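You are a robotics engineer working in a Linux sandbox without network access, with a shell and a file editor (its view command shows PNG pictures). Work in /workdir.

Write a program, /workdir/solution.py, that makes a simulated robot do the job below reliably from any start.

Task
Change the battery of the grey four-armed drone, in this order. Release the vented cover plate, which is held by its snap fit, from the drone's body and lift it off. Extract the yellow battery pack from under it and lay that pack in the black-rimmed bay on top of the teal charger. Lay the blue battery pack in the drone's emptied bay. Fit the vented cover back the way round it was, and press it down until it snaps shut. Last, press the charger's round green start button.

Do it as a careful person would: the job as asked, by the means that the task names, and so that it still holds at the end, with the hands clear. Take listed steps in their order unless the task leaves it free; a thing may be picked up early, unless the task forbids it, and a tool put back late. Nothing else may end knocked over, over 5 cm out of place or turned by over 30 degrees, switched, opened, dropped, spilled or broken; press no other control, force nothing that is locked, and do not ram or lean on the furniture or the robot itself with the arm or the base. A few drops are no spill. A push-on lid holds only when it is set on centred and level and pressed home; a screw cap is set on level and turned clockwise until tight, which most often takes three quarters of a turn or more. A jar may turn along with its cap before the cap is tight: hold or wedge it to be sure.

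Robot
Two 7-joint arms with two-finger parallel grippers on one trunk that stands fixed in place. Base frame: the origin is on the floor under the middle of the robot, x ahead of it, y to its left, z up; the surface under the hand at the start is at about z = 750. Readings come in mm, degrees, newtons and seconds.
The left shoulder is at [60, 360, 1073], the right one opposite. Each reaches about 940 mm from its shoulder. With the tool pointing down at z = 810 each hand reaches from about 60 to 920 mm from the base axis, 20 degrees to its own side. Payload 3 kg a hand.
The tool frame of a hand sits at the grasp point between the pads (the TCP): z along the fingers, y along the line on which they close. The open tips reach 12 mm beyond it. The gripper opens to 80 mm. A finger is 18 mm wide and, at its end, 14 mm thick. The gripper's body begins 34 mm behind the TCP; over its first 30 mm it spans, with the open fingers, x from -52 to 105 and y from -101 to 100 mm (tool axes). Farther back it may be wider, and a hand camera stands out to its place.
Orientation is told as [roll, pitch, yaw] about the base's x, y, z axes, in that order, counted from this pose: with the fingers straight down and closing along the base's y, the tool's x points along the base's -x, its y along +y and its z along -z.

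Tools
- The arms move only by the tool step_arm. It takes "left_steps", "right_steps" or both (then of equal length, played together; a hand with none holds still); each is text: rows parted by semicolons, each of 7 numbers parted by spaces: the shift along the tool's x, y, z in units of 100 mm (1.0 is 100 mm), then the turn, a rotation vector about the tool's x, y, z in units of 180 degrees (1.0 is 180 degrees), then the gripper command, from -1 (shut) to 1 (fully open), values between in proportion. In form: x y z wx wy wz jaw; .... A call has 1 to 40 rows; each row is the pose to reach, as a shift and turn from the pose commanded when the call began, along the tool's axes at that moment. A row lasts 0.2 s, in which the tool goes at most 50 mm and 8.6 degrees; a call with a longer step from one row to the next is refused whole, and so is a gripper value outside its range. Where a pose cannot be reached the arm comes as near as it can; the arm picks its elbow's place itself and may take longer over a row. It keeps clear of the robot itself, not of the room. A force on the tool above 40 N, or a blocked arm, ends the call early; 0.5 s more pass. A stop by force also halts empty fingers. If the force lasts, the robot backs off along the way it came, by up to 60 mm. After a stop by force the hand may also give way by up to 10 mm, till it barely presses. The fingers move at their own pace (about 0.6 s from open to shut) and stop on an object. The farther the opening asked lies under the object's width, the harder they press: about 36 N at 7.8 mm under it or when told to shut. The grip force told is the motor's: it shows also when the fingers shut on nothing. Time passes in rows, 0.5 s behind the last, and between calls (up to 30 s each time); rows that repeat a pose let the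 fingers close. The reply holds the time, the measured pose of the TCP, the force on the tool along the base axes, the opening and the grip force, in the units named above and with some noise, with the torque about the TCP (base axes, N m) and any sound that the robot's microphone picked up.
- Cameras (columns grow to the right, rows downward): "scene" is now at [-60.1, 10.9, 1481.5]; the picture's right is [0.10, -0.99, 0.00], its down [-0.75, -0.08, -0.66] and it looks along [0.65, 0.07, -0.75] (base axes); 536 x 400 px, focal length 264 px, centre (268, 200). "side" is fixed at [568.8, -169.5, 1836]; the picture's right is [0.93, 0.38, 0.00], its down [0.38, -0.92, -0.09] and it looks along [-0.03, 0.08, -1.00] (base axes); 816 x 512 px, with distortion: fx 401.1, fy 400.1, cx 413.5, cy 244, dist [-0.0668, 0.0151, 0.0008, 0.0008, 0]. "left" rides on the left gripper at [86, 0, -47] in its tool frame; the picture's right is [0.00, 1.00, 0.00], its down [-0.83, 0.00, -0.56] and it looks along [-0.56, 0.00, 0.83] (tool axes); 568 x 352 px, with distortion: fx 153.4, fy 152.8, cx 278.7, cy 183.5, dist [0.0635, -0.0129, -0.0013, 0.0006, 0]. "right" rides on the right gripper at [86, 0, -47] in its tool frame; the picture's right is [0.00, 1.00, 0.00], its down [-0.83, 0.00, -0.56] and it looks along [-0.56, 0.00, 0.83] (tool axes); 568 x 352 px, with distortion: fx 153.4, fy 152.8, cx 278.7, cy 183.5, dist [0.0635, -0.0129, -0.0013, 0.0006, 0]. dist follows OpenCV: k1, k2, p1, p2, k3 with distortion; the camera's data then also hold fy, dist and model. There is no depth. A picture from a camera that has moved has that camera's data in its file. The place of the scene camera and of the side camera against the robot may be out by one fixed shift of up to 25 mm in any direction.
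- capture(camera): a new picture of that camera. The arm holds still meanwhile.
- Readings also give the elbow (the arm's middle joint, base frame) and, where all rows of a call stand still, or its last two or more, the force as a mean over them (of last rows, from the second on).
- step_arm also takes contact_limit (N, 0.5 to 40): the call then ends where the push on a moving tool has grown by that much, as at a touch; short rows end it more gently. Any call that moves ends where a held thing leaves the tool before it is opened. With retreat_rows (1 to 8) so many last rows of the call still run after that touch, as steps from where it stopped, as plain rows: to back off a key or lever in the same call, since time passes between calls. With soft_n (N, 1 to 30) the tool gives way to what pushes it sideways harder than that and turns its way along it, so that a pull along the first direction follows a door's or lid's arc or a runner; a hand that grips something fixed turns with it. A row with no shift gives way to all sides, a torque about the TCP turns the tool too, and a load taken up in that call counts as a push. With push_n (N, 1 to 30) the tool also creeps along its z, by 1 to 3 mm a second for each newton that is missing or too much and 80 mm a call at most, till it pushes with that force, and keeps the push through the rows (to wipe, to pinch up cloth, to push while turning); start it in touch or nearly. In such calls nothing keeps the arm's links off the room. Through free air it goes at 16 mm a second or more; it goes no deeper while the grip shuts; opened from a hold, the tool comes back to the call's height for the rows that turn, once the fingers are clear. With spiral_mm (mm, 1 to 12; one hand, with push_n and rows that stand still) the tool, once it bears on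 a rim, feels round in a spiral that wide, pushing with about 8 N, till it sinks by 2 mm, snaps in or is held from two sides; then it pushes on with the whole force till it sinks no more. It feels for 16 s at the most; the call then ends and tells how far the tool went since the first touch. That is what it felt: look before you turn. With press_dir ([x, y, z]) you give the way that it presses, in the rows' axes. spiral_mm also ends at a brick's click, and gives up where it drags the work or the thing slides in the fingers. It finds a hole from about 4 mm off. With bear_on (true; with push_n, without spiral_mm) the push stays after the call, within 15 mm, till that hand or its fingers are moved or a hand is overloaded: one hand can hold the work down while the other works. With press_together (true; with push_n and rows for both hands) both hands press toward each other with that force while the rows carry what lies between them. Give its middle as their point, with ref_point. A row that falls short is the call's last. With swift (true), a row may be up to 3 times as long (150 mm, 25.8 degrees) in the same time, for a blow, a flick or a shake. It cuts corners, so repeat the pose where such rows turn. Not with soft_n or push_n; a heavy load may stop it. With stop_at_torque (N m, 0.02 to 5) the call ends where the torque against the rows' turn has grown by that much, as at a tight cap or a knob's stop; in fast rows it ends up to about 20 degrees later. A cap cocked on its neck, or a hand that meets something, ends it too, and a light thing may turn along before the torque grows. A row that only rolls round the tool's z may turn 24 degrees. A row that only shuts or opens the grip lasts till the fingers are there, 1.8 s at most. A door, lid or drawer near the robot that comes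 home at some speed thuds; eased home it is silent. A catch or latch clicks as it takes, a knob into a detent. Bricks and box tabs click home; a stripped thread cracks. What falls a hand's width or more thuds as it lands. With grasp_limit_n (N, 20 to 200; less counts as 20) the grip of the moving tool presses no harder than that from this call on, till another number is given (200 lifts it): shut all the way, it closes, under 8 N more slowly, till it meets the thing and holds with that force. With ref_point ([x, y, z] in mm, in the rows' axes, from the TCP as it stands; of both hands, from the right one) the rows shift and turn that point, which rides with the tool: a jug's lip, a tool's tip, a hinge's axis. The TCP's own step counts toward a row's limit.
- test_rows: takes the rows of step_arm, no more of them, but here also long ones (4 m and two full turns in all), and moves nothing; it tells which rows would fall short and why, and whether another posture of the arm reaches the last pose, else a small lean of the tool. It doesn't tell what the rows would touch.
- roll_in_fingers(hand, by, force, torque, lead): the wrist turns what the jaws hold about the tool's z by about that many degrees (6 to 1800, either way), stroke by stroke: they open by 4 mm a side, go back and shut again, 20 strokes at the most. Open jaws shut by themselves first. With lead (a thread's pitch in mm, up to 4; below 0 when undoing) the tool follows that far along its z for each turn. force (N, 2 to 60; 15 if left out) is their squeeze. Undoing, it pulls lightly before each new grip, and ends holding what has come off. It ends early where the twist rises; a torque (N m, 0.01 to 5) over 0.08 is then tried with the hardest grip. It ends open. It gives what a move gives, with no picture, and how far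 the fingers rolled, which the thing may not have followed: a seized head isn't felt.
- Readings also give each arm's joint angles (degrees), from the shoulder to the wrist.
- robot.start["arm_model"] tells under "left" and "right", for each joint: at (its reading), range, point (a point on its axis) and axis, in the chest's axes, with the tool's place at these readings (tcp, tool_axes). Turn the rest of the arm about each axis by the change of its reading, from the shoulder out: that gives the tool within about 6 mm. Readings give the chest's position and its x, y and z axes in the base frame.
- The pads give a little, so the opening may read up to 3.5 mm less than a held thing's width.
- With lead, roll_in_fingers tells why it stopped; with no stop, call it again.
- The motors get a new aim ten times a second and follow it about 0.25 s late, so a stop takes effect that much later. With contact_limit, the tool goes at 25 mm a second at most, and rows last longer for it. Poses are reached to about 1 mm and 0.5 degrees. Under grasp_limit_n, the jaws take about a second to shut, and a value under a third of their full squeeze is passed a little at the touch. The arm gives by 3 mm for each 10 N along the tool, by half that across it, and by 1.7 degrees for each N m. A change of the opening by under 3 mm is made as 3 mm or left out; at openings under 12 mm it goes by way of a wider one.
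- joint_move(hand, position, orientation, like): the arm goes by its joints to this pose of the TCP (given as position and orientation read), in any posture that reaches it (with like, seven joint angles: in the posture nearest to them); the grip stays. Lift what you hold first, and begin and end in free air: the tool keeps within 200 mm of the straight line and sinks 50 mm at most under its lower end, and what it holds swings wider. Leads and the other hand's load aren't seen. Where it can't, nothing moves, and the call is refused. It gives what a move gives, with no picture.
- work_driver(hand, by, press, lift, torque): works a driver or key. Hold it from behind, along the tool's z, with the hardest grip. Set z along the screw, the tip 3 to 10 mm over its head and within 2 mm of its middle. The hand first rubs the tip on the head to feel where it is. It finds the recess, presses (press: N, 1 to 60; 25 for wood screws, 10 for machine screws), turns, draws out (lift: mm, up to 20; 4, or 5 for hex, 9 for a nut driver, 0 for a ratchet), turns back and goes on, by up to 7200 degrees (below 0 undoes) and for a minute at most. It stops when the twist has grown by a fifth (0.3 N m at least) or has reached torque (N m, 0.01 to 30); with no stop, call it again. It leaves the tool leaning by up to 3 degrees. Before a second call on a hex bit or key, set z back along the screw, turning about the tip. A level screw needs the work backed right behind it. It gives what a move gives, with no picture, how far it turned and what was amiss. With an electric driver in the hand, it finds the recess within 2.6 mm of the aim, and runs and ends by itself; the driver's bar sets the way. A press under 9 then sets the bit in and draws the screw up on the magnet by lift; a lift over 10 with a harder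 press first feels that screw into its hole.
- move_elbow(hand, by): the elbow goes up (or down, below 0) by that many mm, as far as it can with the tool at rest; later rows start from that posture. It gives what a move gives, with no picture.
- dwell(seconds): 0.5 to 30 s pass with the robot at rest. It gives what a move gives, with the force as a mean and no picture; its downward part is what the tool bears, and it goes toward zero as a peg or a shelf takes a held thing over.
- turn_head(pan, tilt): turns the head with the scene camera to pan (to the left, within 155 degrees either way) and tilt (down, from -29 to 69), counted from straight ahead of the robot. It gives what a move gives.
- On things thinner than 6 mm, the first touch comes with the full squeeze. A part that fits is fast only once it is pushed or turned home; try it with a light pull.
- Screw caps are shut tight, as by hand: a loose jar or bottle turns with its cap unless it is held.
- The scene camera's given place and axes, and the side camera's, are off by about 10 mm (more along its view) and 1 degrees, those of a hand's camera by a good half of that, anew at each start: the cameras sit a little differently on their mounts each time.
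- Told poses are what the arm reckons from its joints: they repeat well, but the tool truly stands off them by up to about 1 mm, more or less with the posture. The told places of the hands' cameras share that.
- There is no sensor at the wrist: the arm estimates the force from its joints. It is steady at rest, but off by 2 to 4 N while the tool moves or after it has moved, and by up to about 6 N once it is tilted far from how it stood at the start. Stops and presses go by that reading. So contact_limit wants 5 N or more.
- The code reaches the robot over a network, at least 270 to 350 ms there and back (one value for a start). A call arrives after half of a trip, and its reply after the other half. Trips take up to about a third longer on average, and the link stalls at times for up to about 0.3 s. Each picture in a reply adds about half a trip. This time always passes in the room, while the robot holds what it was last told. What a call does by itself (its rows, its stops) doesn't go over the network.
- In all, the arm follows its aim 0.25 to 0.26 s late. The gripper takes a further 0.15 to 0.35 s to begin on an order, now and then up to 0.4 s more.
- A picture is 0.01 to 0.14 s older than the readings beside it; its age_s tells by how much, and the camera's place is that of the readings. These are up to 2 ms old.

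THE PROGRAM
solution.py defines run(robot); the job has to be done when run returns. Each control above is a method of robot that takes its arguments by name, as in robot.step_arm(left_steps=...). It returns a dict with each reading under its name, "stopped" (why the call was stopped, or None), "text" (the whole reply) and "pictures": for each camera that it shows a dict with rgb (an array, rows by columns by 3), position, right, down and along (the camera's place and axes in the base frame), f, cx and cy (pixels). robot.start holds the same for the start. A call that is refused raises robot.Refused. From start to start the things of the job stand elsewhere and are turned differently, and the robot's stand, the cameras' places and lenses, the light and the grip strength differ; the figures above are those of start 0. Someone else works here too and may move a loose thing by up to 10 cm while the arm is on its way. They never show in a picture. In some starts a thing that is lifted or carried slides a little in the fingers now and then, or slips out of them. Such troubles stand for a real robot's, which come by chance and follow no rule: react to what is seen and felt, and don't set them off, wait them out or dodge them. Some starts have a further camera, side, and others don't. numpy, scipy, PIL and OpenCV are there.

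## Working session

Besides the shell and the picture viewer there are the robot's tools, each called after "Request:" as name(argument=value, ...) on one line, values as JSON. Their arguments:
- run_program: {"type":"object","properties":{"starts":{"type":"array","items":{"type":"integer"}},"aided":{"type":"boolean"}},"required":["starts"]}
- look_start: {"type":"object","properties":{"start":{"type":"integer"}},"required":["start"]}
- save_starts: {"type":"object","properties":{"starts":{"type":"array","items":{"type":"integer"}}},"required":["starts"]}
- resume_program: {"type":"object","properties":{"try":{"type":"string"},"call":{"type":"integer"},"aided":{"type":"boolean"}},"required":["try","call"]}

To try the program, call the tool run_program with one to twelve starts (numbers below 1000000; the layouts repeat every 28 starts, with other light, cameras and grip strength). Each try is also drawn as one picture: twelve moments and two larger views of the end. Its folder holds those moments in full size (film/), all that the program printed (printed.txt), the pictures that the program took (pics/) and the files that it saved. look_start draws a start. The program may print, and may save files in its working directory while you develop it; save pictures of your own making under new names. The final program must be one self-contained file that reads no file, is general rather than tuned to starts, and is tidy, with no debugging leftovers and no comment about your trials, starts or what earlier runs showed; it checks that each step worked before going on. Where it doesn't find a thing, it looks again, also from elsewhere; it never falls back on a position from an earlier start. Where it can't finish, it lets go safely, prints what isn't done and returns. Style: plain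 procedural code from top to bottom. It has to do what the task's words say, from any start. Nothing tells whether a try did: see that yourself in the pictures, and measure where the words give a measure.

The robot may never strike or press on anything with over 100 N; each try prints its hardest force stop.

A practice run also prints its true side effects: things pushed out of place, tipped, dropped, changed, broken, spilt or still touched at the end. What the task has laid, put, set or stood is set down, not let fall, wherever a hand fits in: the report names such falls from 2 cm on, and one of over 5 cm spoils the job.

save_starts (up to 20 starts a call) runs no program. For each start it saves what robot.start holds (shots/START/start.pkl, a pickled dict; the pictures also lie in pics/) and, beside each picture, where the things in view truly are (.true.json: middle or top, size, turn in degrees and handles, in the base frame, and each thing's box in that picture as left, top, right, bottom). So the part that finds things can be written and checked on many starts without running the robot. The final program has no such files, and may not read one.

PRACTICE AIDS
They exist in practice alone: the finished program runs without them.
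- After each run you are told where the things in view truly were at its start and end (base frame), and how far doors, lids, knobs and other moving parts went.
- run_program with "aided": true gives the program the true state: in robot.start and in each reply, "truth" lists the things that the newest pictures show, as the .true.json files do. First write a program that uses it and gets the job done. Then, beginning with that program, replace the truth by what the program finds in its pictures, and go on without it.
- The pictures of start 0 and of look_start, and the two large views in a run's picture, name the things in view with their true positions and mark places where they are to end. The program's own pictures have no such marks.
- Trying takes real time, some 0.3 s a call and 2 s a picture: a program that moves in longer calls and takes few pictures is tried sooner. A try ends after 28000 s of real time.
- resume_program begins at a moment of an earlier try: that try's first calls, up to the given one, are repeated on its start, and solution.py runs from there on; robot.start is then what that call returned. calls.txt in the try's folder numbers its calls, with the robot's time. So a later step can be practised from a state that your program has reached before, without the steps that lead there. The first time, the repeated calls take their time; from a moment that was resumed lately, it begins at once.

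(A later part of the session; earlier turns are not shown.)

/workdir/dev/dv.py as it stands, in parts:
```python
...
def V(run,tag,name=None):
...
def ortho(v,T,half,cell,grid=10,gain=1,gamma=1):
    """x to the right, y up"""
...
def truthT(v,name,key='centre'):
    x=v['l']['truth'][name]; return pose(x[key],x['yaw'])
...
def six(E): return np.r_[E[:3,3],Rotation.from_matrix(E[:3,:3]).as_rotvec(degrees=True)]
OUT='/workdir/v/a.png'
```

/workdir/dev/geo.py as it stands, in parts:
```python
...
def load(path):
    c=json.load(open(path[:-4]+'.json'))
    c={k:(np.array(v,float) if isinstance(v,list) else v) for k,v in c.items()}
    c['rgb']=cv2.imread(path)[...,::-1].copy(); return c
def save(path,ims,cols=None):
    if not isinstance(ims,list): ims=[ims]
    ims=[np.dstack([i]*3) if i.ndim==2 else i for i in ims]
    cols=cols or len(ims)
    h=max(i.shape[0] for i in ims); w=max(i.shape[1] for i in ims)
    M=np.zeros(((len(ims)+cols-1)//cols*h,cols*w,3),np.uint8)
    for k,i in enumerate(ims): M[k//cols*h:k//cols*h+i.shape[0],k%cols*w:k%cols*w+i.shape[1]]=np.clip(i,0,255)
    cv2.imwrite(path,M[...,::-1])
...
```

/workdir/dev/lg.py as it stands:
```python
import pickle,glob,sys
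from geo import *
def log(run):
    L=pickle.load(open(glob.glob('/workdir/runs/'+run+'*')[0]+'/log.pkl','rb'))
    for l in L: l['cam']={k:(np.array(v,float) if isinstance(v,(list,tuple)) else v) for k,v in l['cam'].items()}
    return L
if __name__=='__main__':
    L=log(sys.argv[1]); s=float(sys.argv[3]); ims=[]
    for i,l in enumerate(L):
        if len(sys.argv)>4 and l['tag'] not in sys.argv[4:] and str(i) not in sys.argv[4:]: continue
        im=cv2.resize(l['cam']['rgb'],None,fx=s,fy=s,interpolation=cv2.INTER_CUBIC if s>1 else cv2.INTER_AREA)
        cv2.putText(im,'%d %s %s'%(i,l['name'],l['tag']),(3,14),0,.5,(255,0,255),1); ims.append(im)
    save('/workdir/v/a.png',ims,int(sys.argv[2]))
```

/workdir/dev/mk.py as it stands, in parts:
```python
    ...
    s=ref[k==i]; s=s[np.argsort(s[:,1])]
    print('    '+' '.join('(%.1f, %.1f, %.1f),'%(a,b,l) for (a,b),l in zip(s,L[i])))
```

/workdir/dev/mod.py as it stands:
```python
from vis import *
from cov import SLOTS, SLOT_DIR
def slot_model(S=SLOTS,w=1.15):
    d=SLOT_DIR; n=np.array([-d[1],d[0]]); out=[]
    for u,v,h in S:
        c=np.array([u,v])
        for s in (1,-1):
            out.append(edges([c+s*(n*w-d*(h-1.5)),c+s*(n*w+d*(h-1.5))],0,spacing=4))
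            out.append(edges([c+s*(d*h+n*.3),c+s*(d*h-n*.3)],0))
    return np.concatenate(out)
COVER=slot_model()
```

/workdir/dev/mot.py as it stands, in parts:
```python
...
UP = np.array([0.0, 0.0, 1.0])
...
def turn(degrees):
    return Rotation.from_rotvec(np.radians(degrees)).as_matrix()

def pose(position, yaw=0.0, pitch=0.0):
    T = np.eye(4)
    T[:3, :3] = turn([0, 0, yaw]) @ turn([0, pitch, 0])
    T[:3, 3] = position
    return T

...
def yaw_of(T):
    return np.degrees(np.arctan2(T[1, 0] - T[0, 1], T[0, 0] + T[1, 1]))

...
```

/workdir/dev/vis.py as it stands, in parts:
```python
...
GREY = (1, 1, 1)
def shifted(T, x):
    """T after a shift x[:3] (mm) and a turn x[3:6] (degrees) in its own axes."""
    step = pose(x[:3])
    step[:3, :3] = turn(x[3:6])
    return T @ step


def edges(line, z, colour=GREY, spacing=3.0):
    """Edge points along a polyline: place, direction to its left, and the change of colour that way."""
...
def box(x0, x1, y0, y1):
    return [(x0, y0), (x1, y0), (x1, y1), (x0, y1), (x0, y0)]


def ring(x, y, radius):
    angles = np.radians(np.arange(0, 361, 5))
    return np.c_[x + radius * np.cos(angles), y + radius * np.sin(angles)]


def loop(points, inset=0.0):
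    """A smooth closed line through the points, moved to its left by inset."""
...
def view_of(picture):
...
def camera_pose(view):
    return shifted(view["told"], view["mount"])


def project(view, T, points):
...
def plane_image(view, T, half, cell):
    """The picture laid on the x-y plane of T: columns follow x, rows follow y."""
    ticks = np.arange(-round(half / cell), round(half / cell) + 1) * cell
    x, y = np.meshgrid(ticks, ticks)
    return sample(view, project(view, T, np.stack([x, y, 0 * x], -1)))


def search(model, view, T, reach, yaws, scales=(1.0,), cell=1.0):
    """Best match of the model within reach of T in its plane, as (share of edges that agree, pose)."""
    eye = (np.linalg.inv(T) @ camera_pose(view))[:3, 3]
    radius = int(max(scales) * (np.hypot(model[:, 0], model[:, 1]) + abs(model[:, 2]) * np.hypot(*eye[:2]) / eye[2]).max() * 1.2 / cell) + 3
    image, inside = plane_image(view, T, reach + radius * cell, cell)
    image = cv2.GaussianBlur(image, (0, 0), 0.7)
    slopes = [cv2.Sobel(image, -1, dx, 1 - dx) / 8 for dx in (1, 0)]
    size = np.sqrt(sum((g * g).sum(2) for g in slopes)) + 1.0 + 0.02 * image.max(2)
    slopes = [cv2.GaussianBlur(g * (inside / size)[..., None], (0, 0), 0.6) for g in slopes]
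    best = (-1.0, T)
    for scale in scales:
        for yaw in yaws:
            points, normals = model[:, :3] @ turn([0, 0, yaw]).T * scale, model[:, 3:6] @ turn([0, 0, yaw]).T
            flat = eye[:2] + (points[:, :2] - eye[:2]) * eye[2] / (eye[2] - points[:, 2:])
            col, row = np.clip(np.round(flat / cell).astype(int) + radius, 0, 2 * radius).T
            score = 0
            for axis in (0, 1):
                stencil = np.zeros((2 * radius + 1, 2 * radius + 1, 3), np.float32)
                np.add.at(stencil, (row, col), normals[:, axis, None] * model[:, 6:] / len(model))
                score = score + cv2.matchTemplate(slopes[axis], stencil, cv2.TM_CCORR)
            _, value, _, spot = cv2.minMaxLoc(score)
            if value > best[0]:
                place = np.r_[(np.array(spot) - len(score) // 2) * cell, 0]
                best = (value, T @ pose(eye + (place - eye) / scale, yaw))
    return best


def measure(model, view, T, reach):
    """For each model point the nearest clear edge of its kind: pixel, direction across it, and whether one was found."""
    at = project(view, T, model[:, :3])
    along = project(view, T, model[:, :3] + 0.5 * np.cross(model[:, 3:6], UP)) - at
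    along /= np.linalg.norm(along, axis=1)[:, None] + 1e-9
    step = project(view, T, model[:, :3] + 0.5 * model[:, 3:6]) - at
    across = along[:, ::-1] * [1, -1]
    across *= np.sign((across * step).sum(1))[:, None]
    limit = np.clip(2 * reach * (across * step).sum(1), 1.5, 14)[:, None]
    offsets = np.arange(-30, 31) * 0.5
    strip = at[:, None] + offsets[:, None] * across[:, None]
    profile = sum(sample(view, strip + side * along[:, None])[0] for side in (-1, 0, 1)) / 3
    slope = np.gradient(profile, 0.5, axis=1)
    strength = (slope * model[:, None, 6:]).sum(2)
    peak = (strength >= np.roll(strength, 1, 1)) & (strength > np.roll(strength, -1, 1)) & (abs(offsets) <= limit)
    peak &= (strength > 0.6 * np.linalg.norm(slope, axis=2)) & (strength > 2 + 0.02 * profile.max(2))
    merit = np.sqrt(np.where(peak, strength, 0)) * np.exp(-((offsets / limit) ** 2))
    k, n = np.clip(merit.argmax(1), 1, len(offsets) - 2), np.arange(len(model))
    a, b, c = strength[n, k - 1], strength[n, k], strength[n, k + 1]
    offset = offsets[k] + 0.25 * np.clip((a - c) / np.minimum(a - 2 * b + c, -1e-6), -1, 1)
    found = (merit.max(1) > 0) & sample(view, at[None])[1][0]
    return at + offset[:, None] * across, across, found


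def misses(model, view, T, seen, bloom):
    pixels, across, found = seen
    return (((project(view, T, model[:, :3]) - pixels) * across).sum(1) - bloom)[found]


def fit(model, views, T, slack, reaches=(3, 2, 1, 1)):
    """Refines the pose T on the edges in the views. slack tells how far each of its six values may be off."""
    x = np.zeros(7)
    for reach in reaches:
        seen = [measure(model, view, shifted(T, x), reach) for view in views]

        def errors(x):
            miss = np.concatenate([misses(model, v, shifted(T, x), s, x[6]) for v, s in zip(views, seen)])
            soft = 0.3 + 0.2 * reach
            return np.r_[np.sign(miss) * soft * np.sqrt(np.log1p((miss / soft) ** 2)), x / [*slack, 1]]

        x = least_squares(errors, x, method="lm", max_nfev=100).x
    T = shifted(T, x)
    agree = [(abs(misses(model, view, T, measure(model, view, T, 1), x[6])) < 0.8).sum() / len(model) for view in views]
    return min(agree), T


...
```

```bash
cd /workdir/dev; cat > t2.py <<'E'
from dv import *
import geo
c=geo.load('/workdir/shots/0/pics/000_side.png'); c['dist']=list(c['dist']); v=view_of(c); v['raw']=c['rgb']
c2=geo.load('/workdir/shots/0/pics/000_scene.png'); v2=view_of(c2); v2['raw']=c2['rgb']
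T=pose([600,0,755],-90)
save(OUT,[ortho(w,T,(800,430),1.,grid=100,gamma=.7) for w in (v,v2)],1)
E
python3 t2.py
```

```text
(no output)
```

View /workdir/v/a.png

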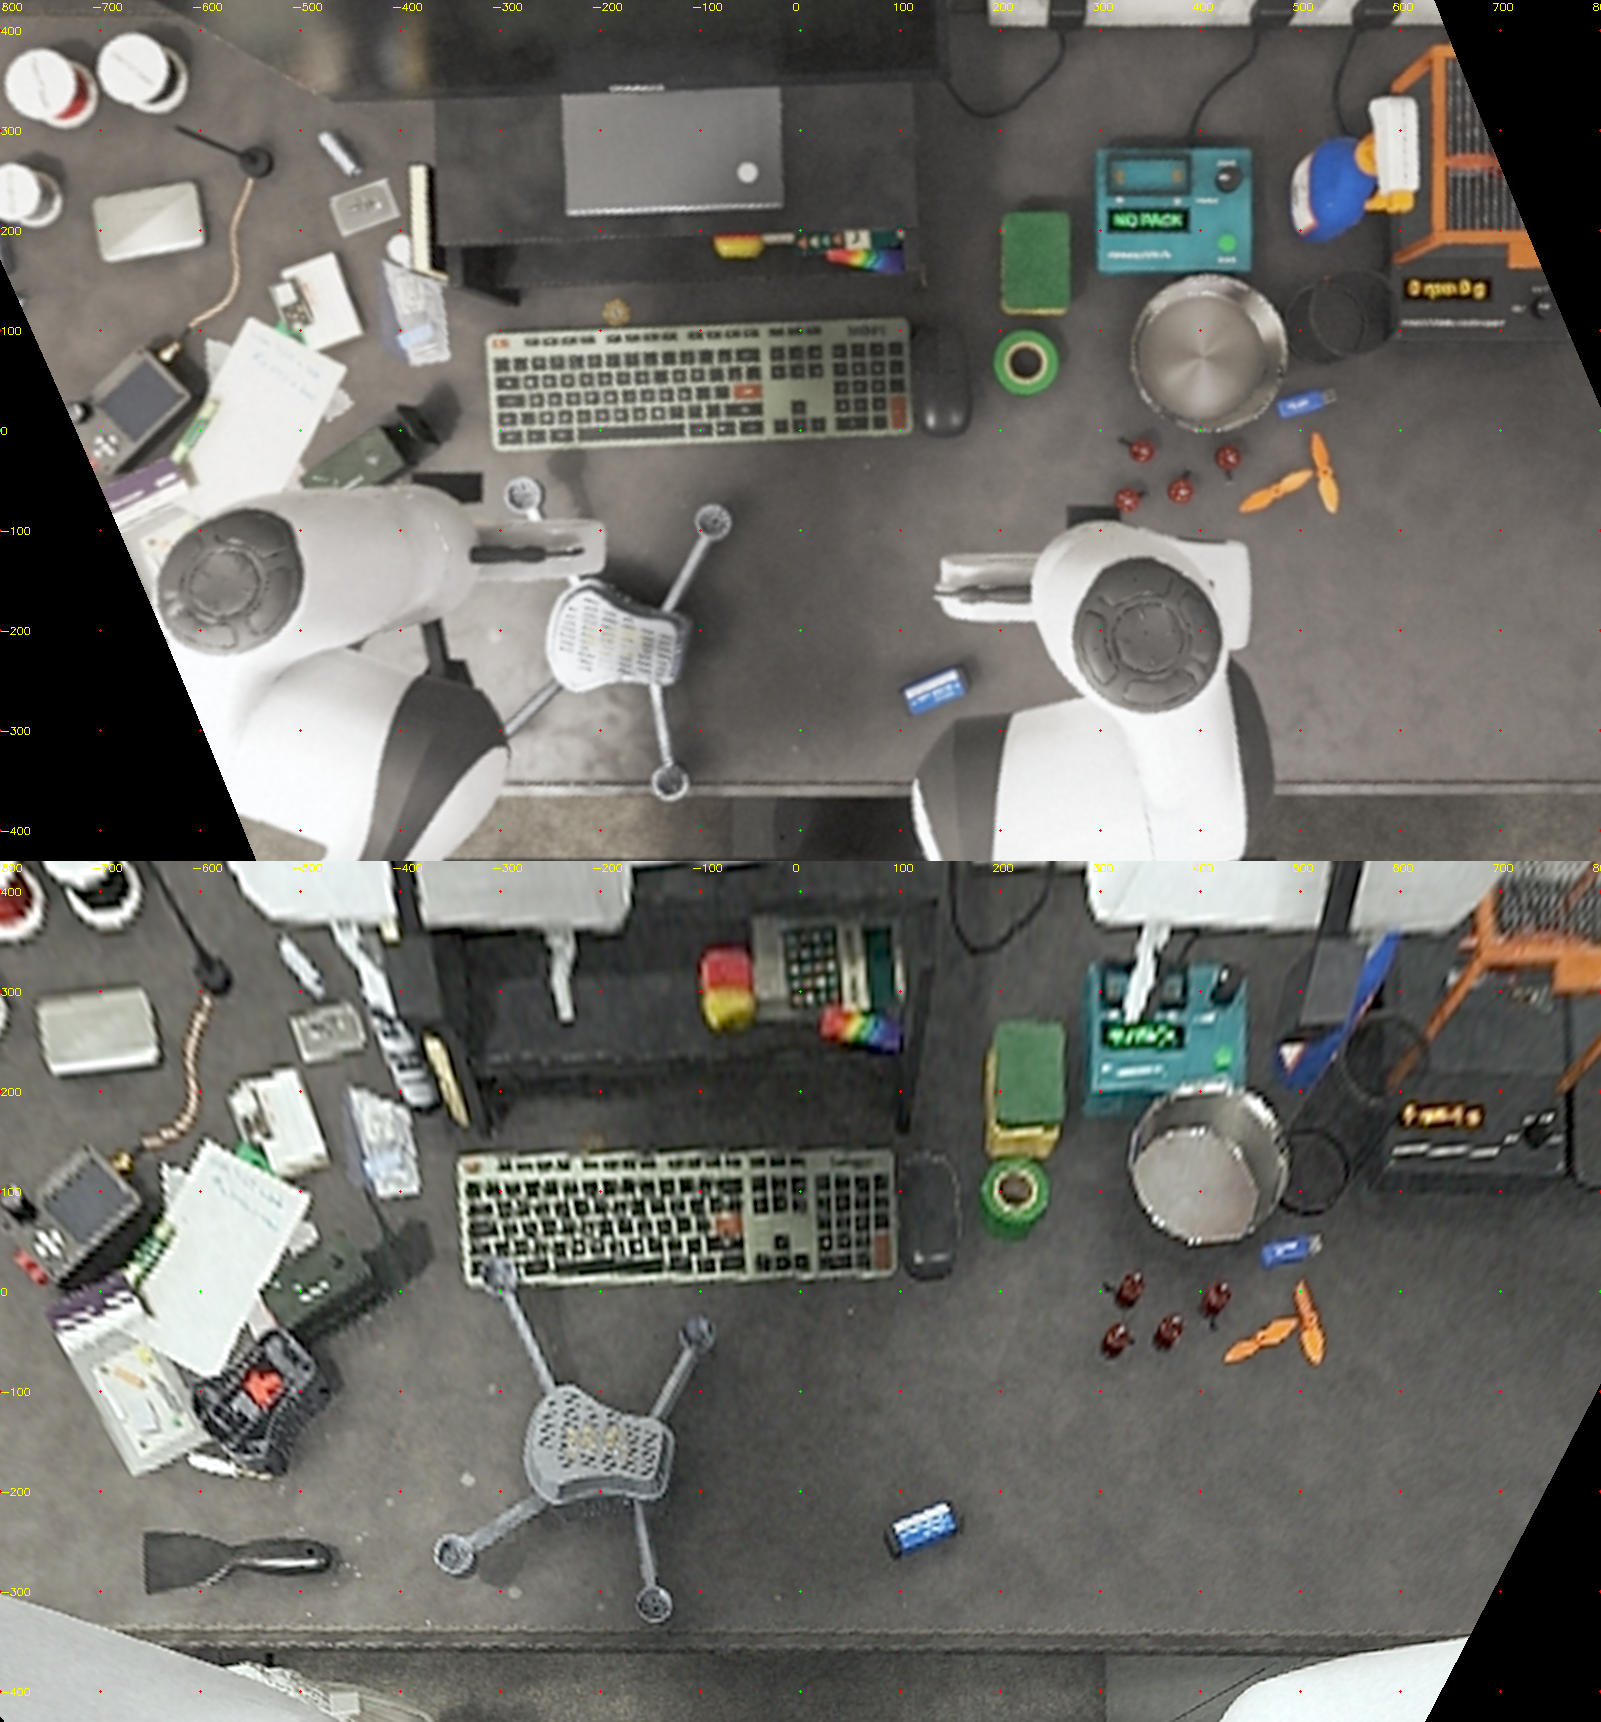

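```bash
cd /workdir; grep -h "^ left" runs/004*/printed.txt runs/005*/printed.txt | cut -c1-130 | head -30; grep -n "left" runs/012_start1/printed.txt | cut -c1-120 | tail -12; tail -32 runs/012_start1/solution.py
```

```text
 left t 3.5 [408.2, 144.5, 859.4] [0.0, 0.2, -102.2] F [1.2, -0.1, -1.3] T [-0.14, 0.09, 0.11] open 79.9 0.0 stop None {}
 left t 5.7 [408.0, 145.0, 815.2] [0.0, 0.2, -102.0] F [-1.2, -2.4, -0.7] T [0.09, -0.1, 0.06] open 79.9 0.0 stop None {}
 left t 8.0 [408.3, 145.1, 802.4] [0.0, 0.2, -102.0] F [-2.2, -2.5, 0.5] T [0.14, -0.15, 0.11] open 79.9 0.1 stop None {}
 left t 10.4 [408.2, 144.6, 805.0] [0.1, 0.2, -101.9] F [-0.9, -1.1, 3.9] T [0.16, 0.06, 0.12] open 63.6 35.5 stop None {}
 left t 12.6 [408.5, 144.7, 806.1] [0.1, 0.2, -101.8] F [-2.8, -0.2, 3.3] T [0.11, -0.02, 0.2] open 62.6 31.8 stop None {}
 left t 14.9 [408.3, 144.5, 807.9] [0.0, 0.0, -101.9] F [0.0, -3.9, 1.0] T [0.2, 0.16, 0.02] open 60.7 33.1 stop None {}
 left t 17.2 [407.8, 144.9, 810.6] [-0.1, 0.0, -101.9] F [0.2, -1.6, -4.4] T [0.17, 0.08, 0.01] open 58.3 32.4 stop None {}
 left t 19.8 [407.6, 144.5, 815.0] [-0.1, 0.0, -101.9] F [-1.0, -1.2, -5.1] T [-0.06, -0.06, -0.08] open 58.3 31.9 stop None {}
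 left t 23.1 [407.8, 144.5, 810.5] [-0.1, 0.2, -101.8] F [-6.6, 0.8, 18.3] T [0.21, 0.1, 0.11] open 58.1 32.0 stop None {}
 left t 26.4 [408.0, 144.2, 810.7] [-0.1, 0.0, -101.9] F [-1.1, -1.8, -0.8] T [0.1, -0.08, 0.02] open 79.9 0.0 stop None {}
 left t 27.8 [408.0, 145.6, 899.3] [-0.1, -0.1, -101.8] F [-1.1, -2.8, -1.7] T [0.21, -0.24, 0.0] open 79.9 0.0 stop None {}
 left t 3.5 [408.9, 152.4, 860.1] [0.0, 0.2, -104.1] F [1.1, 0.1, -1.1] T [-0.15, 0.14, 0.07] open 79.9 0.0 stop None {}
 left t 12.7 [408.8, 153.0, 806.0] [0.0, 0.1, -103.9] F [-1.7, -1.5, -0.2] T [0.06, -0.28, -0.02] open 79.9 0.1 stop None {}
 left t 14.6 [408.6, 152.8, 795.1] [0.0, 0.1, -103.9] F [-0.1, -1.2, 1.1] T [0.13, 0.03, 0.07] open 79.9 0.0 stop None {}
 left t 17.0 [409.0, 152.8, 795.1] [0.0, 0.0, -103.9] F [1.2, -0.9, 1.0] T [0.03, 0.04, -0.02] open 70.6 35.8 stop None {}
 left t 26.6 [408.7, 151.1, 796.5] [0.1, -0.1, -102.3] F [-0.3, -7.7, -2.2] T [0.04, 0.07, 0.83] open 70.6 34.7 stop None {}
 left t 28.3 [408.9, 151.3, 798.2] [0.4, -0.1, -102.4] F [-0.9, -8.2, -5.9] T [0.0, -0.17, 0.77] open 70.6 35.0 stop None {}
 left t 30.0 [408.9, 151.4, 800.6] [0.8, -0.1, -102.4] F [-1.7, -8.2, -8.2] T [-0.05, -0.86, 0.79] open 70.6 35.1 stop None {}
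 left t 31.6 [408.6, 151.5, 802.0] [1.0, -0.1, -102.5] F [0.0, -10.1, -9.9] T [0.26, -0.38, 0.89] open 70.3 35.1 stop None {}
 left t 33.2 [408.5, 151.6, 804.3] [0.7, -0.2, -102.8] F [-0.7, -8.9, -9.7] T [0.17, -0.3, 0.76] open 70.6 35.2 stop None {'heard'
 left t 35.1 [408.4, 151.3, 806.4] [0.6, -0.2, -102.9] F [-2.3, -8.3, -11.0] T [0.06, -0.51, 0.56] open 70.6 35.3 stop None {}
 left t 36.9 [409.4, 152.6, 810.9] [0.0, 0.1, -103.9] F [-1.5, -3.7, -2.4] T [0.29, -0.17, -0.13] open 70.1 33.9 stop None {}
 left t 38.7 [409.0, 152.5, 814.8] [0.0, 0.0, -103.9] F [-0.8, -1.7, -1.0] T [0.15, 0.0, -0.05] open 69.8 33.7 stop None {}
 left t 40.7 [409.1, 152.6, 819.9] [0.0, 0.0, -103.9] F [-1.5, -2.7, -3.3] T [0.21, -0.12, -0.03] open 69.8 33.4 stop None {}
26: left t 153.8 [405.3, 143.3, 834.7] [0.0, 0.2, -100.3] F [1.7, -1.3, -0.9] T [0.29, -0.05, 0.09] open 79.9 0.1 stop N
31: left t 156.0 [413.1, 169.6, 824.8] [0.0, 0.0, -100.4] F [0.6, -2.7, -1.1] T [0.32, -0.03, 0.12] open 0.0 15.2 stop N
32: left t 158.5 [413.1, 170.0, 817.6] [-0.1, 0.0, -100.4] F [0.2, -0.2, 0.3] T [0.21, -0.03, 0.05] open 0.0 16.1 stop s
34:     TXT stopped in row 6 (left hand): the force on the tool changed by as much as was asked; the commanded pose now 
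39: left t 161.1 [413.2, 170.0, 817.5] [0.0, 0.0, -100.4] F [-2.4, 1.6, 9.7] T [0.22, 0.02, 0.04] open 0.0 15.8 stop Non
44: left t 163.6 [413.3, 169.9, 817.5] [0.0, 0.0, -100.4] F [-3.1, 2.1, 13.0] T [0.23, 0.05, 0.06] open 0.0 15.6 stop No
49: left t 166.2 [413.5, 169.8, 817.5] [0.0, 0.0, -100.3] F [-3.3, 2.1, 13.3] T [0.23, 0.05, 0.06] open 0.0 15.7 stop No
54: left t 168.7 [413.6, 169.7, 817.4] [0.1, 0.1, -100.3] F [-4.6, 3.1, 19.8] T [0.25, 0.09, 0.03] open 0.0 16.1 stop No
59: left t 171.3 [413.7, 169.6, 817.5] [0.1, 0.1, -100.3] F [-6.2, 4.2, 26.5] T [0.24, 0.09, 0.06] open 0.0 15.5 stop No
64: left t 172.8 [412.2, 170.1, 841.9] [-0.1, -0.1, -100.4] F [-0.3, -0.9, -1.9] T [0.3, -0.11, -0.02] open 0.0 15.9 sto
65: left t 175.1 [412.5, 170.2, 842.9] [-0.1, 0.0, -100.4] F [-0.2, -1.8, -1.6] T [0.31, -0.03, 0.07] open 79.7 0.0 stop
70: left t 177.2 [412.5, 269.6, 942.7] [0.0, -0.2, -100.4] F [0.6, -1.9, -1.2] T [0.28, -0.15, 0.1] open 79.7 0.0 stop N
    for l in S['r']['text'].split('\n'):
        if not l.startswith(('left_','right_','t:','chest','head','left joints','right joints')): print('     TXT',l)
def capt(c,tag=''):
    p=cap(c,tag); r=S['log'][-1][2]; t={x['name']:x for x in r.get('truth',[])}
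    for n in ('drone frame','vented cover','yellow battery pack','blue battery pack'):
        if n in t: print('     ',n,t[n].get('centre',t[n].get('top')),t[n].get('yaw'),t[n].get('tilt'),t[n].get('foot_top_z'))
def run(robot):
    init(robot); S['left_jaw']=-1; S['right_jaw']=-1
    C=np.array([413,170,0.]); D=Rz(-102)
    move('right',C+[0,0,793.5],jaw=32,hold=4); capt('right')
    move('right',C+[0,0,845],step=20); cap('right')
    move('right',C+D@[-25,0,845],jaw=80); cap('right')
    move('right',C+[30,-300,880])
    g=C+D@[28,-2,0]
    move('left',g+[0,0,835],ori(0,0,-100.2)); capt('left')
    move('left',g+[0,0,806]); capt('left')
    move('left',g+[0,0,795],step=2,contact_limit=5,hold=2); capt('left')
    move('left',jaw=80,hold=3); 
    move('left',g+[0,0,835],step=20); capt('left')
    move('left',C+[0,0,825],jaw=0,hold=3); cap('left')
    move('left',C+[0,0,812],step=2,contact_limit=5,hold=2); capt('left')
    for f in (8,12,16,20,26):
        move('left',hold=5,push_n=f); capt('left')
        if 'heard' in S['r']: break
    move('left',C+[0,0,850]); move('left',jaw=80,hold=2); capt('left')
    move('left',C+[0,100,950])
    move('right',[520,-290,880]); move('right',[796,-400,860],jaw=0); cap('right')
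    move('right',[796,-420,815]); cap('right')
    move('right',[796,-420,792],step=2,contact_limit=6,hold=2); cap('right')
    move('right',[796,-420,850]); cap('right')
    move('right',[820,-330,870]); cap('right')
    move('right',[520,-290,950])
```

```bash
cd /workdir/dev; python3 - <<'E'
from cov import SLOTS
import numpy as np
from mot import turn
S=SLOTS.copy(); P=(np.c_[S[:,:2],0*S[:,0]]*[1.0048,1,1])@turn([0,0,.15]).T+[1.31,.73,0]; S[:,:2]=P[:,:2]
items=['(%.1f, %.1f, %.1f)'%tuple(r) for r in S]
rows=['    '+', '.join(items[i:i+6])+',' for i in range(0,len(items),6)]
open('mod.py','w').write('''from vis import *

# Shapes in mm. The drone and its cover share one frame: the origin on the cover's top over the middle of the bay,
# x toward the narrow end. The charger's origin is the middle of its bay's floor, a pack's the middle of its label.
SLOTS = [
'''+'\n'.join(rows)+'''
]
RIM = [
    (63.0, 0.0), (61.0, 22.0), (57.1, 30.1), (47.0, 33.6), (22.0, 31.9), (0.0, 35.1), (-18.1, 41.6), (-36.0, 47.9),
    (-46.5, 43.4), (-60.7, 27.4), (-65.2, 0.0), (-60.6, -31.0), (-47.2, -47.9), (-32.0, -54.9), (-14.9, -47.6),
    (3.4, -38.6), (25.0, -33.5), (50.0, -32.7), (60.3, -28.3), (63.4, -18.0),
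]
CUPS = [(63.7, 128.5, -19.8), (76.0, -125.6, -19.9), (-110.7, 118.1, 6.8), (-98.8, -132.1, 6.4)]
ROOTS = [(40, 38, -27), (41, -38, -27), (-50, 45, -14), (-47, -52, -14)]
BUTTON = (76.0, -66.0, 5.0)


def slot_edges(x, y, half):
    lines = [[(1.5 - half, 1.15), (half - 1.5, 1.15)], [(half, 0.3), (half, -0.3)]]
    return np.vstack([edges(side * np.array(line) @ turn([0, 0, 3.45])[:2, :2] + (x, y), 0, spacing=4) for line in lines for side in (1, -1)])


def arm_edges(root, cup):
    along = np.subtract(cup, root)[:2]
    along = along / np.linalg.norm(along)
    ends, aside = np.array([root[:2], cup[:2] - 20 * along]), 6 * along[::-1] * (1, -1)
    return np.vstack([edges(ends + aside, root[2], spacing=6), edges(ends[::-1] - aside, root[2], spacing=6)])


def pack_edges(wrap, stripe):
    return np.vstack([
        edges([(27.3, -2), (27.3, 13), (-27.3, 13), (-27.3, -2)], 0, wrap, 2),
        edges([(-27.3, -4), (-27.3, -10)], 0, GREY, 2), edges([(27.3, -10), (27.3, -4)], 0, GREY, 2),
        edges([(26, -3), (-26, -3)], 0, stripe, 2), edges([(-26, -11), (26, -11)], 0, stripe, 3),
        edges([(-26, -13), (26, -13)], 0, wrap, 3),
    ])


VENTS = np.vstack([slot_edges(*slot) for slot in SLOTS])
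BRIM = edges(loop(RIM, -2), -15, spacing=4)
RINGS = np.vstack([edges(line, z, spacing=5) for x, y, z in CUPS for line in (ring(x, y, 16.2), ring(x, y, 14.4)[::-1])])
DRONE = np.vstack([BRIM, *map(arm_edges, ROOTS, CUPS), *(edges(ring(x, y, 17), z, spacing=8) for x, y, z in CUPS)])
TUB = np.vstack([
    edges(loop(RIM, -0.9), -17, spacing=4), edges(loop(RIM, 0.9)[::-1], -17, spacing=4),
    edges(box(-39.7, 39.7, -17.7, 17.7), -23.7), edges(box(-37, 37, -15, 15)[::-1], -23.7), RINGS,
])
TEAL, GOLD = (0.2, 1, 1), (1, 0.6, -0.1)
CASE = np.vstack([edges(box(-49, 99, -90, 28), 0, (-0.3, 1, 1), 6), edges(box(-41, 41, -55, -30)[::-1], 1, TEAL)])
PANEL = np.vstack([
    edges(box(-41, 41, -55, -30)[::-1], 1, TEAL), edges(ring(*BUTTON[:2], 8), BUTTON[2], (0.2, 1, -0.4)),
    edges([(-49, -20), (-49, -90), (99, -90), (99, 20)], 0, TEAL, 6),
])
CONTACTS = np.vstack([edges(box(x - 3.2, x + 3.2, -6.3, 6.3), 0.3, GOLD, 2) for x in (-28, 28)])
PACKS = {"yellow": pack_edges((1, 0.8, 0), (0, 0.2, 1)), "blue": pack_edges((0, 0.3, 1), (1, 0.8, 0.3))}
''')
s=open('vis.py').read()
a=s.index('def search('); b=s.index('def measure(')
s=s[:a]+'''def search(model, view, T, reach, yaws, scales=(1.0,), cell=1.0):
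    """The best distinct matches of the model within reach of T in its plane, each as (score, pose)."""
    level = model[:, 2].mean()
    T, places = T @ pose(UP * level), model[:, :3] - UP * level
    eye = (np.linalg.inv(T) @ camera_pose(view))[:3, 3]
    lean = np.hypot(*eye[:2]) / abs(eye[2])
    radius = int(max(scales) * (np.hypot(places[:, 0], places[:, 1]) + abs(places[:, 2]) * lean).max() * 1.1 / cell) + 3
    image, inside = plane_image(view, T, reach + radius * cell, cell)
    image = cv2.GaussianBlur(image, (0, 0), 0.7)
    slopes = [cv2.Sobel(image, -1, dx, 1 - dx) / 8 for dx in (1, 0)]
    size = np.sqrt(sum((g * g).sum(2) for g in slopes)) + 1.0 + 0.02 * image.max(2)
    slopes = [cv2.GaussianBlur(g * (inside / size)[..., None], (0, 0), 0.6) for g in slopes]
    matches = []
    for scale in scales:
        for yaw in yaws:
            points, normals = places @ turn([0, 0, yaw]).T * scale, model[:, 3:6] @ turn([0, 0, yaw]).T
            flat = eye[:2] + (points[:, :2] - eye[:2]) * eye[2] / (eye[2] - points[:, 2:])
            col, row = np.clip(np.round(flat / cell).astype(int) + radius, 0, 2 * radius).T
            score = 0
            for axis in (0, 1):
                stencil = np.zeros((2 * radius + 1, 2 * radius + 1, 3), np.float32)
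                np.add.at(stencil, (row, col), normals[:, axis, None] * model[:, 6:] / len(model))
                score = score + cv2.matchTemplate(slopes[axis], stencil, cv2.TM_CCORR)
            for _ in range(2):
                _, value, _, spot = cv2.minMaxLoc(score)
                cv2.circle(score, spot, 4, -1, -1)
                place = np.r_[(np.array(spot) - len(score) // 2) * cell, 0]
                matches.append((value, T @ pose(eye + (place - eye) / scale - UP * level, yaw)))
    best = []
    for value, found in sorted(matches, key=lambda match: -match[0]):
        spots = project(view, found, model[::9, :3])
        if len(best) < 3 and all(np.linalg.norm(spots - other, axis=1).mean() > 4 for _, _, other in best):
            best.append((value, found, spots))
    return [match[:2] for match in best]


'''+s[b:]
open('vis.py','w').write(s)
E
cat > t3.py <<'E'
from dv import *
import json,time
for k in range(28):
    S=pickle.load(open(f'/workdir/shots/{k}/start.pkl','rb')); v=view_of(S['pictures']['scene'])
    tr={x['name']:x for c in ('scene','left','right','side') for f in [f'/workdir/shots/{k}/pics/000_{c}.true.json'] if __import__('os').path.exists(f) for x in json.load(open(f))['things']}
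    d=np.array(tr['drone battery bay']['top'],float); out=[]
    for nm,m,T,reach,step,cell,true in (('drone',DRONE,pose([420,50,804]),330,5,4,pose(d,-102)),('chg',CASE,pose([750,-300,780]),330,6,3,pose(d+[447,-513,0],-90)),('blue',PACKS['blue'],pose([420,-150,770]),330,10,2,pose(tr['blue battery pack']['centre'],tr['blue battery pack']['yaw']) if 'blue battery pack' in tr else pose([0,0,0]))):
        t=time.time(); r=search(m,v,T,reach,range(0,360,step),cell=cell)
        far=[s for s,F in r if np.linalg.norm((F-r[0][1])[:2,3])>40]
        F=r[0][1]; out.append('%s %.2f/%.2f %4.0f %4.0f %4.0f %.1fs'%(nm,r[0][0],far[0] if far else 0,*(F-true)[:2,3],(yaw_of(F)-yaw_of(true)+180)%360-180,time.time()-t))
    print(k,' | '.join(out))
E
python3 t3.py
```

```text
0 drone 0.53/0.00    1   21    2 1.7s | chg 0.46/0.41    2   14   -0 1.7s | blue 0.76/0.60   -1   14   -3 1.9s
1 drone 0.48/0.00   57   13    2 1.7s | chg 0.46/0.42  -13   83   90 1.7s | blue 0.68/0.52   33  -12   -5 1.9s
2 drone 0.63/0.32    7   -9    2 1.6s | chg 0.49/0.42    7  -17   -0 1.7s | blue 0.77/0.58    7  -11    1 1.9s
3 drone 0.58/0.35   -5  -11   -3 1.7s | chg 0.49/0.43  -17  -13   -0 1.7s | blue 0.73/0.55   -6  -12   -2 1.9s
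4 drone 0.65/0.30  -19    3    2 1.7s | chg 0.50/0.44  -22   19   -0 1.7s | blue 0.75/0.59  -10    4    3 1.9s
5 drone 0.57/0.00   23  -11    2 1.7s | chg 0.51/0.42   25  -22   -0 1.7s | blue 0.71/0.56   25  -19   -3 1.9s
6 drone 0.59/0.00  -13  -19    2 1.5s | chg 0.50/0.40   -5  -34   -0 1.5s | blue 0.76/0.57  -13  -23   -3 1.7s
7 drone 0.60/0.38   -5  -19    2 1.5s | chg 0.47/0.40  -20  -22   -0 1.5s | blue 0.78/0.58   -9  -18   -1 1.6s
8 drone 0.63/0.00  -11    3    2 1.6s | chg 0.47/0.44  -10    9    6 1.7s | blue 0.73/0.58   -5    0   -4 1.9s
9 drone 0.56/0.00    3    5    2 1.6s | chg 0.52/0.40   -2    5    6 1.7s | blue 0.75/0.57    6    4    2 1.8sTraceback (most recent call last):
  File "/workdir/dev/t3.py", line 6, in <module>
    d=np.array(tr['drone battery bay']['top'],float); out=[]
               ~~^^^^^^^^^^^^^^^^^^^^^
KeyError: 'drone battery bay'
```

```bash
cd /workdir/dev; cat >> vis.py <<'E'


def teal_spot(view, T, reach):
    """Middle of the largest teal patch within reach of T in its plane, and how teal it is."""
    image, inside = plane_image(view, T, reach, 4)
    image = np.maximum(image, 0) * inside[..., None]
    teal = (image[..., 1:].min(2) - image[..., 0]) / (image.max(2) + 30)
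    _, value, _, spot = cv2.minMaxLoc(cv2.blur(np.clip(teal, 0, 0.25), (31, 31)))
    return value, T @ pose([*(np.array(spot) - len(teal) // 2) * 4, 0])
E
cat > t3.py <<'E'
from dv import *
import json,time
for k in range(1,28):
    S=pickle.load(open(f'/workdir/shots/{k}/start.pkl','rb')); v=view_of(S['pictures']['scene'])
    tr={x['name']:x for c in ('scene','left','right','side') for f in [f'/workdir/shots/{k}/pics/000_{c}.true.json'] if __import__('os').path.exists(f) for x in json.load(open(f))['things']}
    d=np.array(tr['drone frame']['centre'],float)-[0,18,0]; out=[]
    for nm,m,T,reach,step,cell,true in (('drone',DRONE,pose([420,50,804]),330,5,4,pose(d,-102)),('blue',PACKS['blue'],pose([420,-150,770]),330,10,2,pose(tr['blue battery pack']['centre'],tr['blue battery pack']['yaw']) if 'blue battery pack' in tr else pose([0,0,0]))):
        if k<10: continue
        t=time.time(); r=search(m,v,T,reach,range(0,360,step),cell=cell)
        far=[s for s,F in r if np.linalg.norm((F-r[0][1])[:2,3])>40]
        F=r[0][1]; out.append('%s %.2f/%.2f %.0f %.0f %.0f'%(nm,r[0][0],far[0] if far else 0,*(F-true)[:2,3],(yaw_of(F)-yaw_of(true)+180)%360-180))
    s,F=teal_spot(v,pose([600,0,780]),600); out.append('teal %.2f %.0f %.0f'%(s,*(F[:3,3]-d-[447-31,-513-25,0])[:2]))
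    print(k,' | '.join(out))
E
python3 t3.py
```

```text
1 teal 0.23 57 -11
2 teal 0.23 3 3
3 teal 0.22 -21 5
4 teal 0.19 -31 39
5 teal 0.22 19 -3
6 teal 0.24 -9 -15
7 teal 0.23 -21 -3
8 teal 0.22 1 27
9 teal 0.24 7 21
10 drone 0.59/0.00 7 1 2 | blue 0.71/0.54 3 -2 6 | teal 0.21 -13 25
11 drone 0.58/0.00 7 29 2 | blue 0.77/0.58 8 16 -0 | teal 0.22 23 37
12 drone 0.59/0.00 -7 -7 2 | blue 0.73/0.58 -2 -14 -2 | teal 0.22 1 1
13 drone 0.61/0.00 15 19 2 | blue 0.74/0.60 16 19 -2 | teal 0.17 -5 43
14 drone 0.57/0.00 1 -1 2 | blue 0.72/0.54 8 -14 0 | teal 0.01 -451 47
15 drone 0.56/0.00 -1 -7 2 | blue 0.71/0.60 -1 -15 1 | teal 0.23 -1 5
16 drone 0.44/0.29 17 21 2 | blue 0.76/0.56 2 11 3 | teal 0.20 5 13
17 drone 0.59/0.00 -17 21 2 | blue 0.78/0.57 -19 13 -3 | teal 0.22 -17 29
18 drone 0.61/0.00 -9 -7 2 | blue 0.76/0.59 -12 -11 -2 | teal 0.22 -13 9
19 drone 0.68/0.36 -21 -1 2 | blue 0.68/0.58 -13 7 2 | teal 0.22 -29 31
20 drone 0.59/0.00 15 11 2 | blue 0.75/0.57 19 11 -2 | teal 0.21 27 27
21 drone 0.57/0.39 -1 13 2 | blue 0.76/0.57 -6 10 -2 | teal 0.23 -17 29
22 drone 0.59/0.00 9 -7 2 | blue 0.76/0.59 18 -10 6 | teal 0.23 5 17
23 drone 0.51/0.00 33 23 2 | blue 0.74/0.60 30 10 5 | teal 0.22 37 27
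24 drone 0.59/0.32 -1 21 2 | blue 0.73/0.57 -4 14 -1 | teal 0.23 -1 29
25 drone 0.58/0.33 11 1 2 | blue 0.72/0.60 12 -10 -4 | teal 0.24 23 5
26 drone 0.58/0.00 -7 5 2 | blue 0.72/0.59 -7 4 2 | teal 0.21 -27 25
27 drone 0.65/0.30 -1 9 2 | blue 0.69/0.55 8 6 0 | teal 0.23 15 29
```

```bash
cd /workdir/dev; python3 - <<'E'
s=open('vis.py').read()
a=s.index('def fit('); b=s.index('def teal_spot(')
s=s[:a]+'''def fit(model, view, T, slack):
    """Refines the pose T on the edges in the view, as (share of edges that agree, pose).

    slack tells how far each of its six values may be off; the seventh unknown is how much bright areas bloom."""
    x = np.zeros(7)
    for reach in (3, 2, 1, 1):
        seen = measure(model, view, shifted(T, x), reach)

        def errors(x):
            miss = misses(model, view, shifted(T, x), seen, x[6]) / (0.3 + 0.2 * reach)
            return np.r_[0.5 * np.sign(miss) * np.sqrt(np.log1p(miss**2)), x / [*slack, 0.5]]

        x = least_squares(errors, x, method="lm", max_nfev=150).x
    T = shifted(T, x)
    return (abs(misses(model, view, T, measure(model, view, T, 1), x[6])) < 0.8).sum() / len(model), T


def find(model, view, T, slack, reach, yaws=(0,), scales=(1.0,), cell=1.0):
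    return max((fit(model, view, found, slack) for _, found in search(model, view, T, reach, yaws, scales, cell)), key=lambda f: f[0])


def calibrate(model, views, poses, height):
    """The camera's true seat on its hand, the model's pose and the miss left, from views fitted one by one."""
    seen = [measure(model, view, T, 1.5) for view, T in zip(views, poses)]

    def errors(x):
        T = shifted(poses[0], x)
        miss = [misses(model, {**view, "mount": x[7:]}, T, s, x[6]) for view, s in zip(views, seen)]
        return np.r_[*miss, np.degrees(T[:2, 2]) / 0.2, (T[2, 3] - height) / 5, x[6], x[7:] / [8, 8, 15, 0.6, 0.6, 0.6]]

    x = least_squares(errors, np.r_[np.zeros(7), views[0]["mount"]], method="lm").x
    result = least_squares(errors, x, loss="cauchy", f_scale=0.5)
    return result.x[7:], shifted(poses[0], result.x), np.median(abs(result.fun))


'''+s[b:]
open('vis.py','w').write(s)
E
cat > t1.py <<'E'
from dv import *
import time
RUNS=('013_start2','013_start3','016_start0','016_start4','016_start5','016_start6','016_start7')
out={}; rng=np.random.default_rng(0); CLOSED=np.vstack([VENTS,RINGS])
for run in RUNS:
    for h in ('left','right'):
        t=time.time(); views=V(run,'cal',h); T0=truthT(views[0],'drone battery bay','top'); T0[2,3]=804
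        T=T0@pose([*rng.uniform(-50,50,2),0],rng.uniform(-4,4)); mount=np.zeros(6); poses=[]; q=[]
        views[0]['mount']=mount
        s,T=search(DRONE,views[0],T,80,range(-9,10,3),(.9,1,1.1),2)[0]; q.append('%.2f'%s)
        for k,v in enumerate(views):
            v['mount']=mount
            a,F=find(VENTS,v,T,[5,5,5,2,2,3],14,(-2,0,2),np.arange(.91,1.1,.03)); a2,F=fit(CLOSED,v,F,[1,1,1,1,1,1]); poses.append(F); q.append('%.2f'%a)
            mount,T,r=calibrate(CLOSED,views[:k+1],poses,804)
        print(run,h,*q,mount,'| T',six(np.linalg.inv(T0)@T),'%.2f'%r,'%.1fs'%(time.time()-t))
        out[run,h]=(mount,T)
pickle.dump(out,open('cal.pkl','wb'))
E
python3 t1.py
```

```text
013_start2 left 0.68 0.99 0.98 0.93 0.93 [ 2.46  2.22  2.4   0.03  0.08 -0.56] | T [-0.14  0.14  0.16  0.05 -0.06 -0.23] 0.19 3.8s
013_start2 right 0.65 0.99 1.00 0.97 0.97 [ 2.97 -0.78 -6.47  0.32 -0.19 -0.58] | T [-0.64 -0.88 -0.28 -0.09  0.05 -0.1 ] 0.21 4.6s
013_start3 left 0.57 0.99 0.99 0.92 0.94 [-1.41  0.96  3.45 -0.93  0.13  0.03] | T [ 0.42 -0.44  0.65  0.15 -0.17 -0.68] 0.16 5.2s
013_start3 right 0.51 0.99 0.99 0.93 0.96 [-7.54 -0.94  2.93 -0.08  0.21 -0.45] | T [-0.76  0.59 -0.01  0.02 -0.14  0.28] 0.21 5.0s
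016_start0 left 0.55 0.99 0.99 0.89 0.94 [ 2.42  4.81 14.03  0.42  0.27  0.13] | T [-1.33 -0.9   0.24  0.01  0.17  0.16] 0.25 4.4s
016_start0 right 0.55 0.99 0.98 0.95 0.92 [-3.01 -3.39  3.99  0.68 -0.01 -0.38] | T [ 0.31  0.61  1.27 -0.01  0.16 -0.01] 0.21 3.2s
016_start4 left 0.59 0.99 0.99 0.95 0.97 [ 5.24  5.79 -1.97 -0.92 -0.09  0.23] | T [-0.73 -0.66  0.08  0.01  0.04 -0.23] 0.24 3.0s
016_start4 right 0.54 0.99 0.99 0.98 0.97 [  5.63  -0.02 -13.43   0.02  -0.08  -0.69] | T [ 0.26  0.    0.85  0.05  0.08 -0.16] 0.23 3.0s
016_start5 left 0.58 1.00 0.99 0.94 0.96 [ 6.91 -0.98  0.7   0.23  0.14 -0.15] | T [ 0.46 -0.27  0.28 -0.   -0.01 -0.44] 0.20 3.5s
016_start5 right 0.59 0.99 1.00 0.96 0.97 [-0.65  4.69 -3.89 -0.23 -0.21 -0.1 ] | T [-1.34 -1.04  0.28 -0.03 -0.05 -0.35] 0.20 2.7s
016_start6 left 0.65 0.99 0.98 0.89 0.93 [ 0.47  3.65 14.22  0.    0.01 -0.27] | T [ 0.01 -0.66  0.62  0.    0.04 -0.06] 0.25 3.6s
016_start6 right 0.58 1.00 0.99 0.95 0.96 [ 2.81 -4.01 -0.31  0.27 -0.21  0.29] | T [-1.04 -0.05 -0.03 -0.1   0.14 -0.22] 0.16 2.7s
016_start7 left 0.55 0.99 0.98 0.89 0.94 [-4.62 -4.71 18.62  0.04  0.12  0.49] | T [-0.21 -0.07  0.03  0.17  0.05 -0.02] 0.23 3.8s
016_start7 right 0.68 0.99 0.99 0.98 0.98 [  0.38   1.34 -16.12  -0.04   0.5   -0.56] | T [-0.69  0.45 -0.16 -0.18 -0.04 -0.35] 0.20 2.9s
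```

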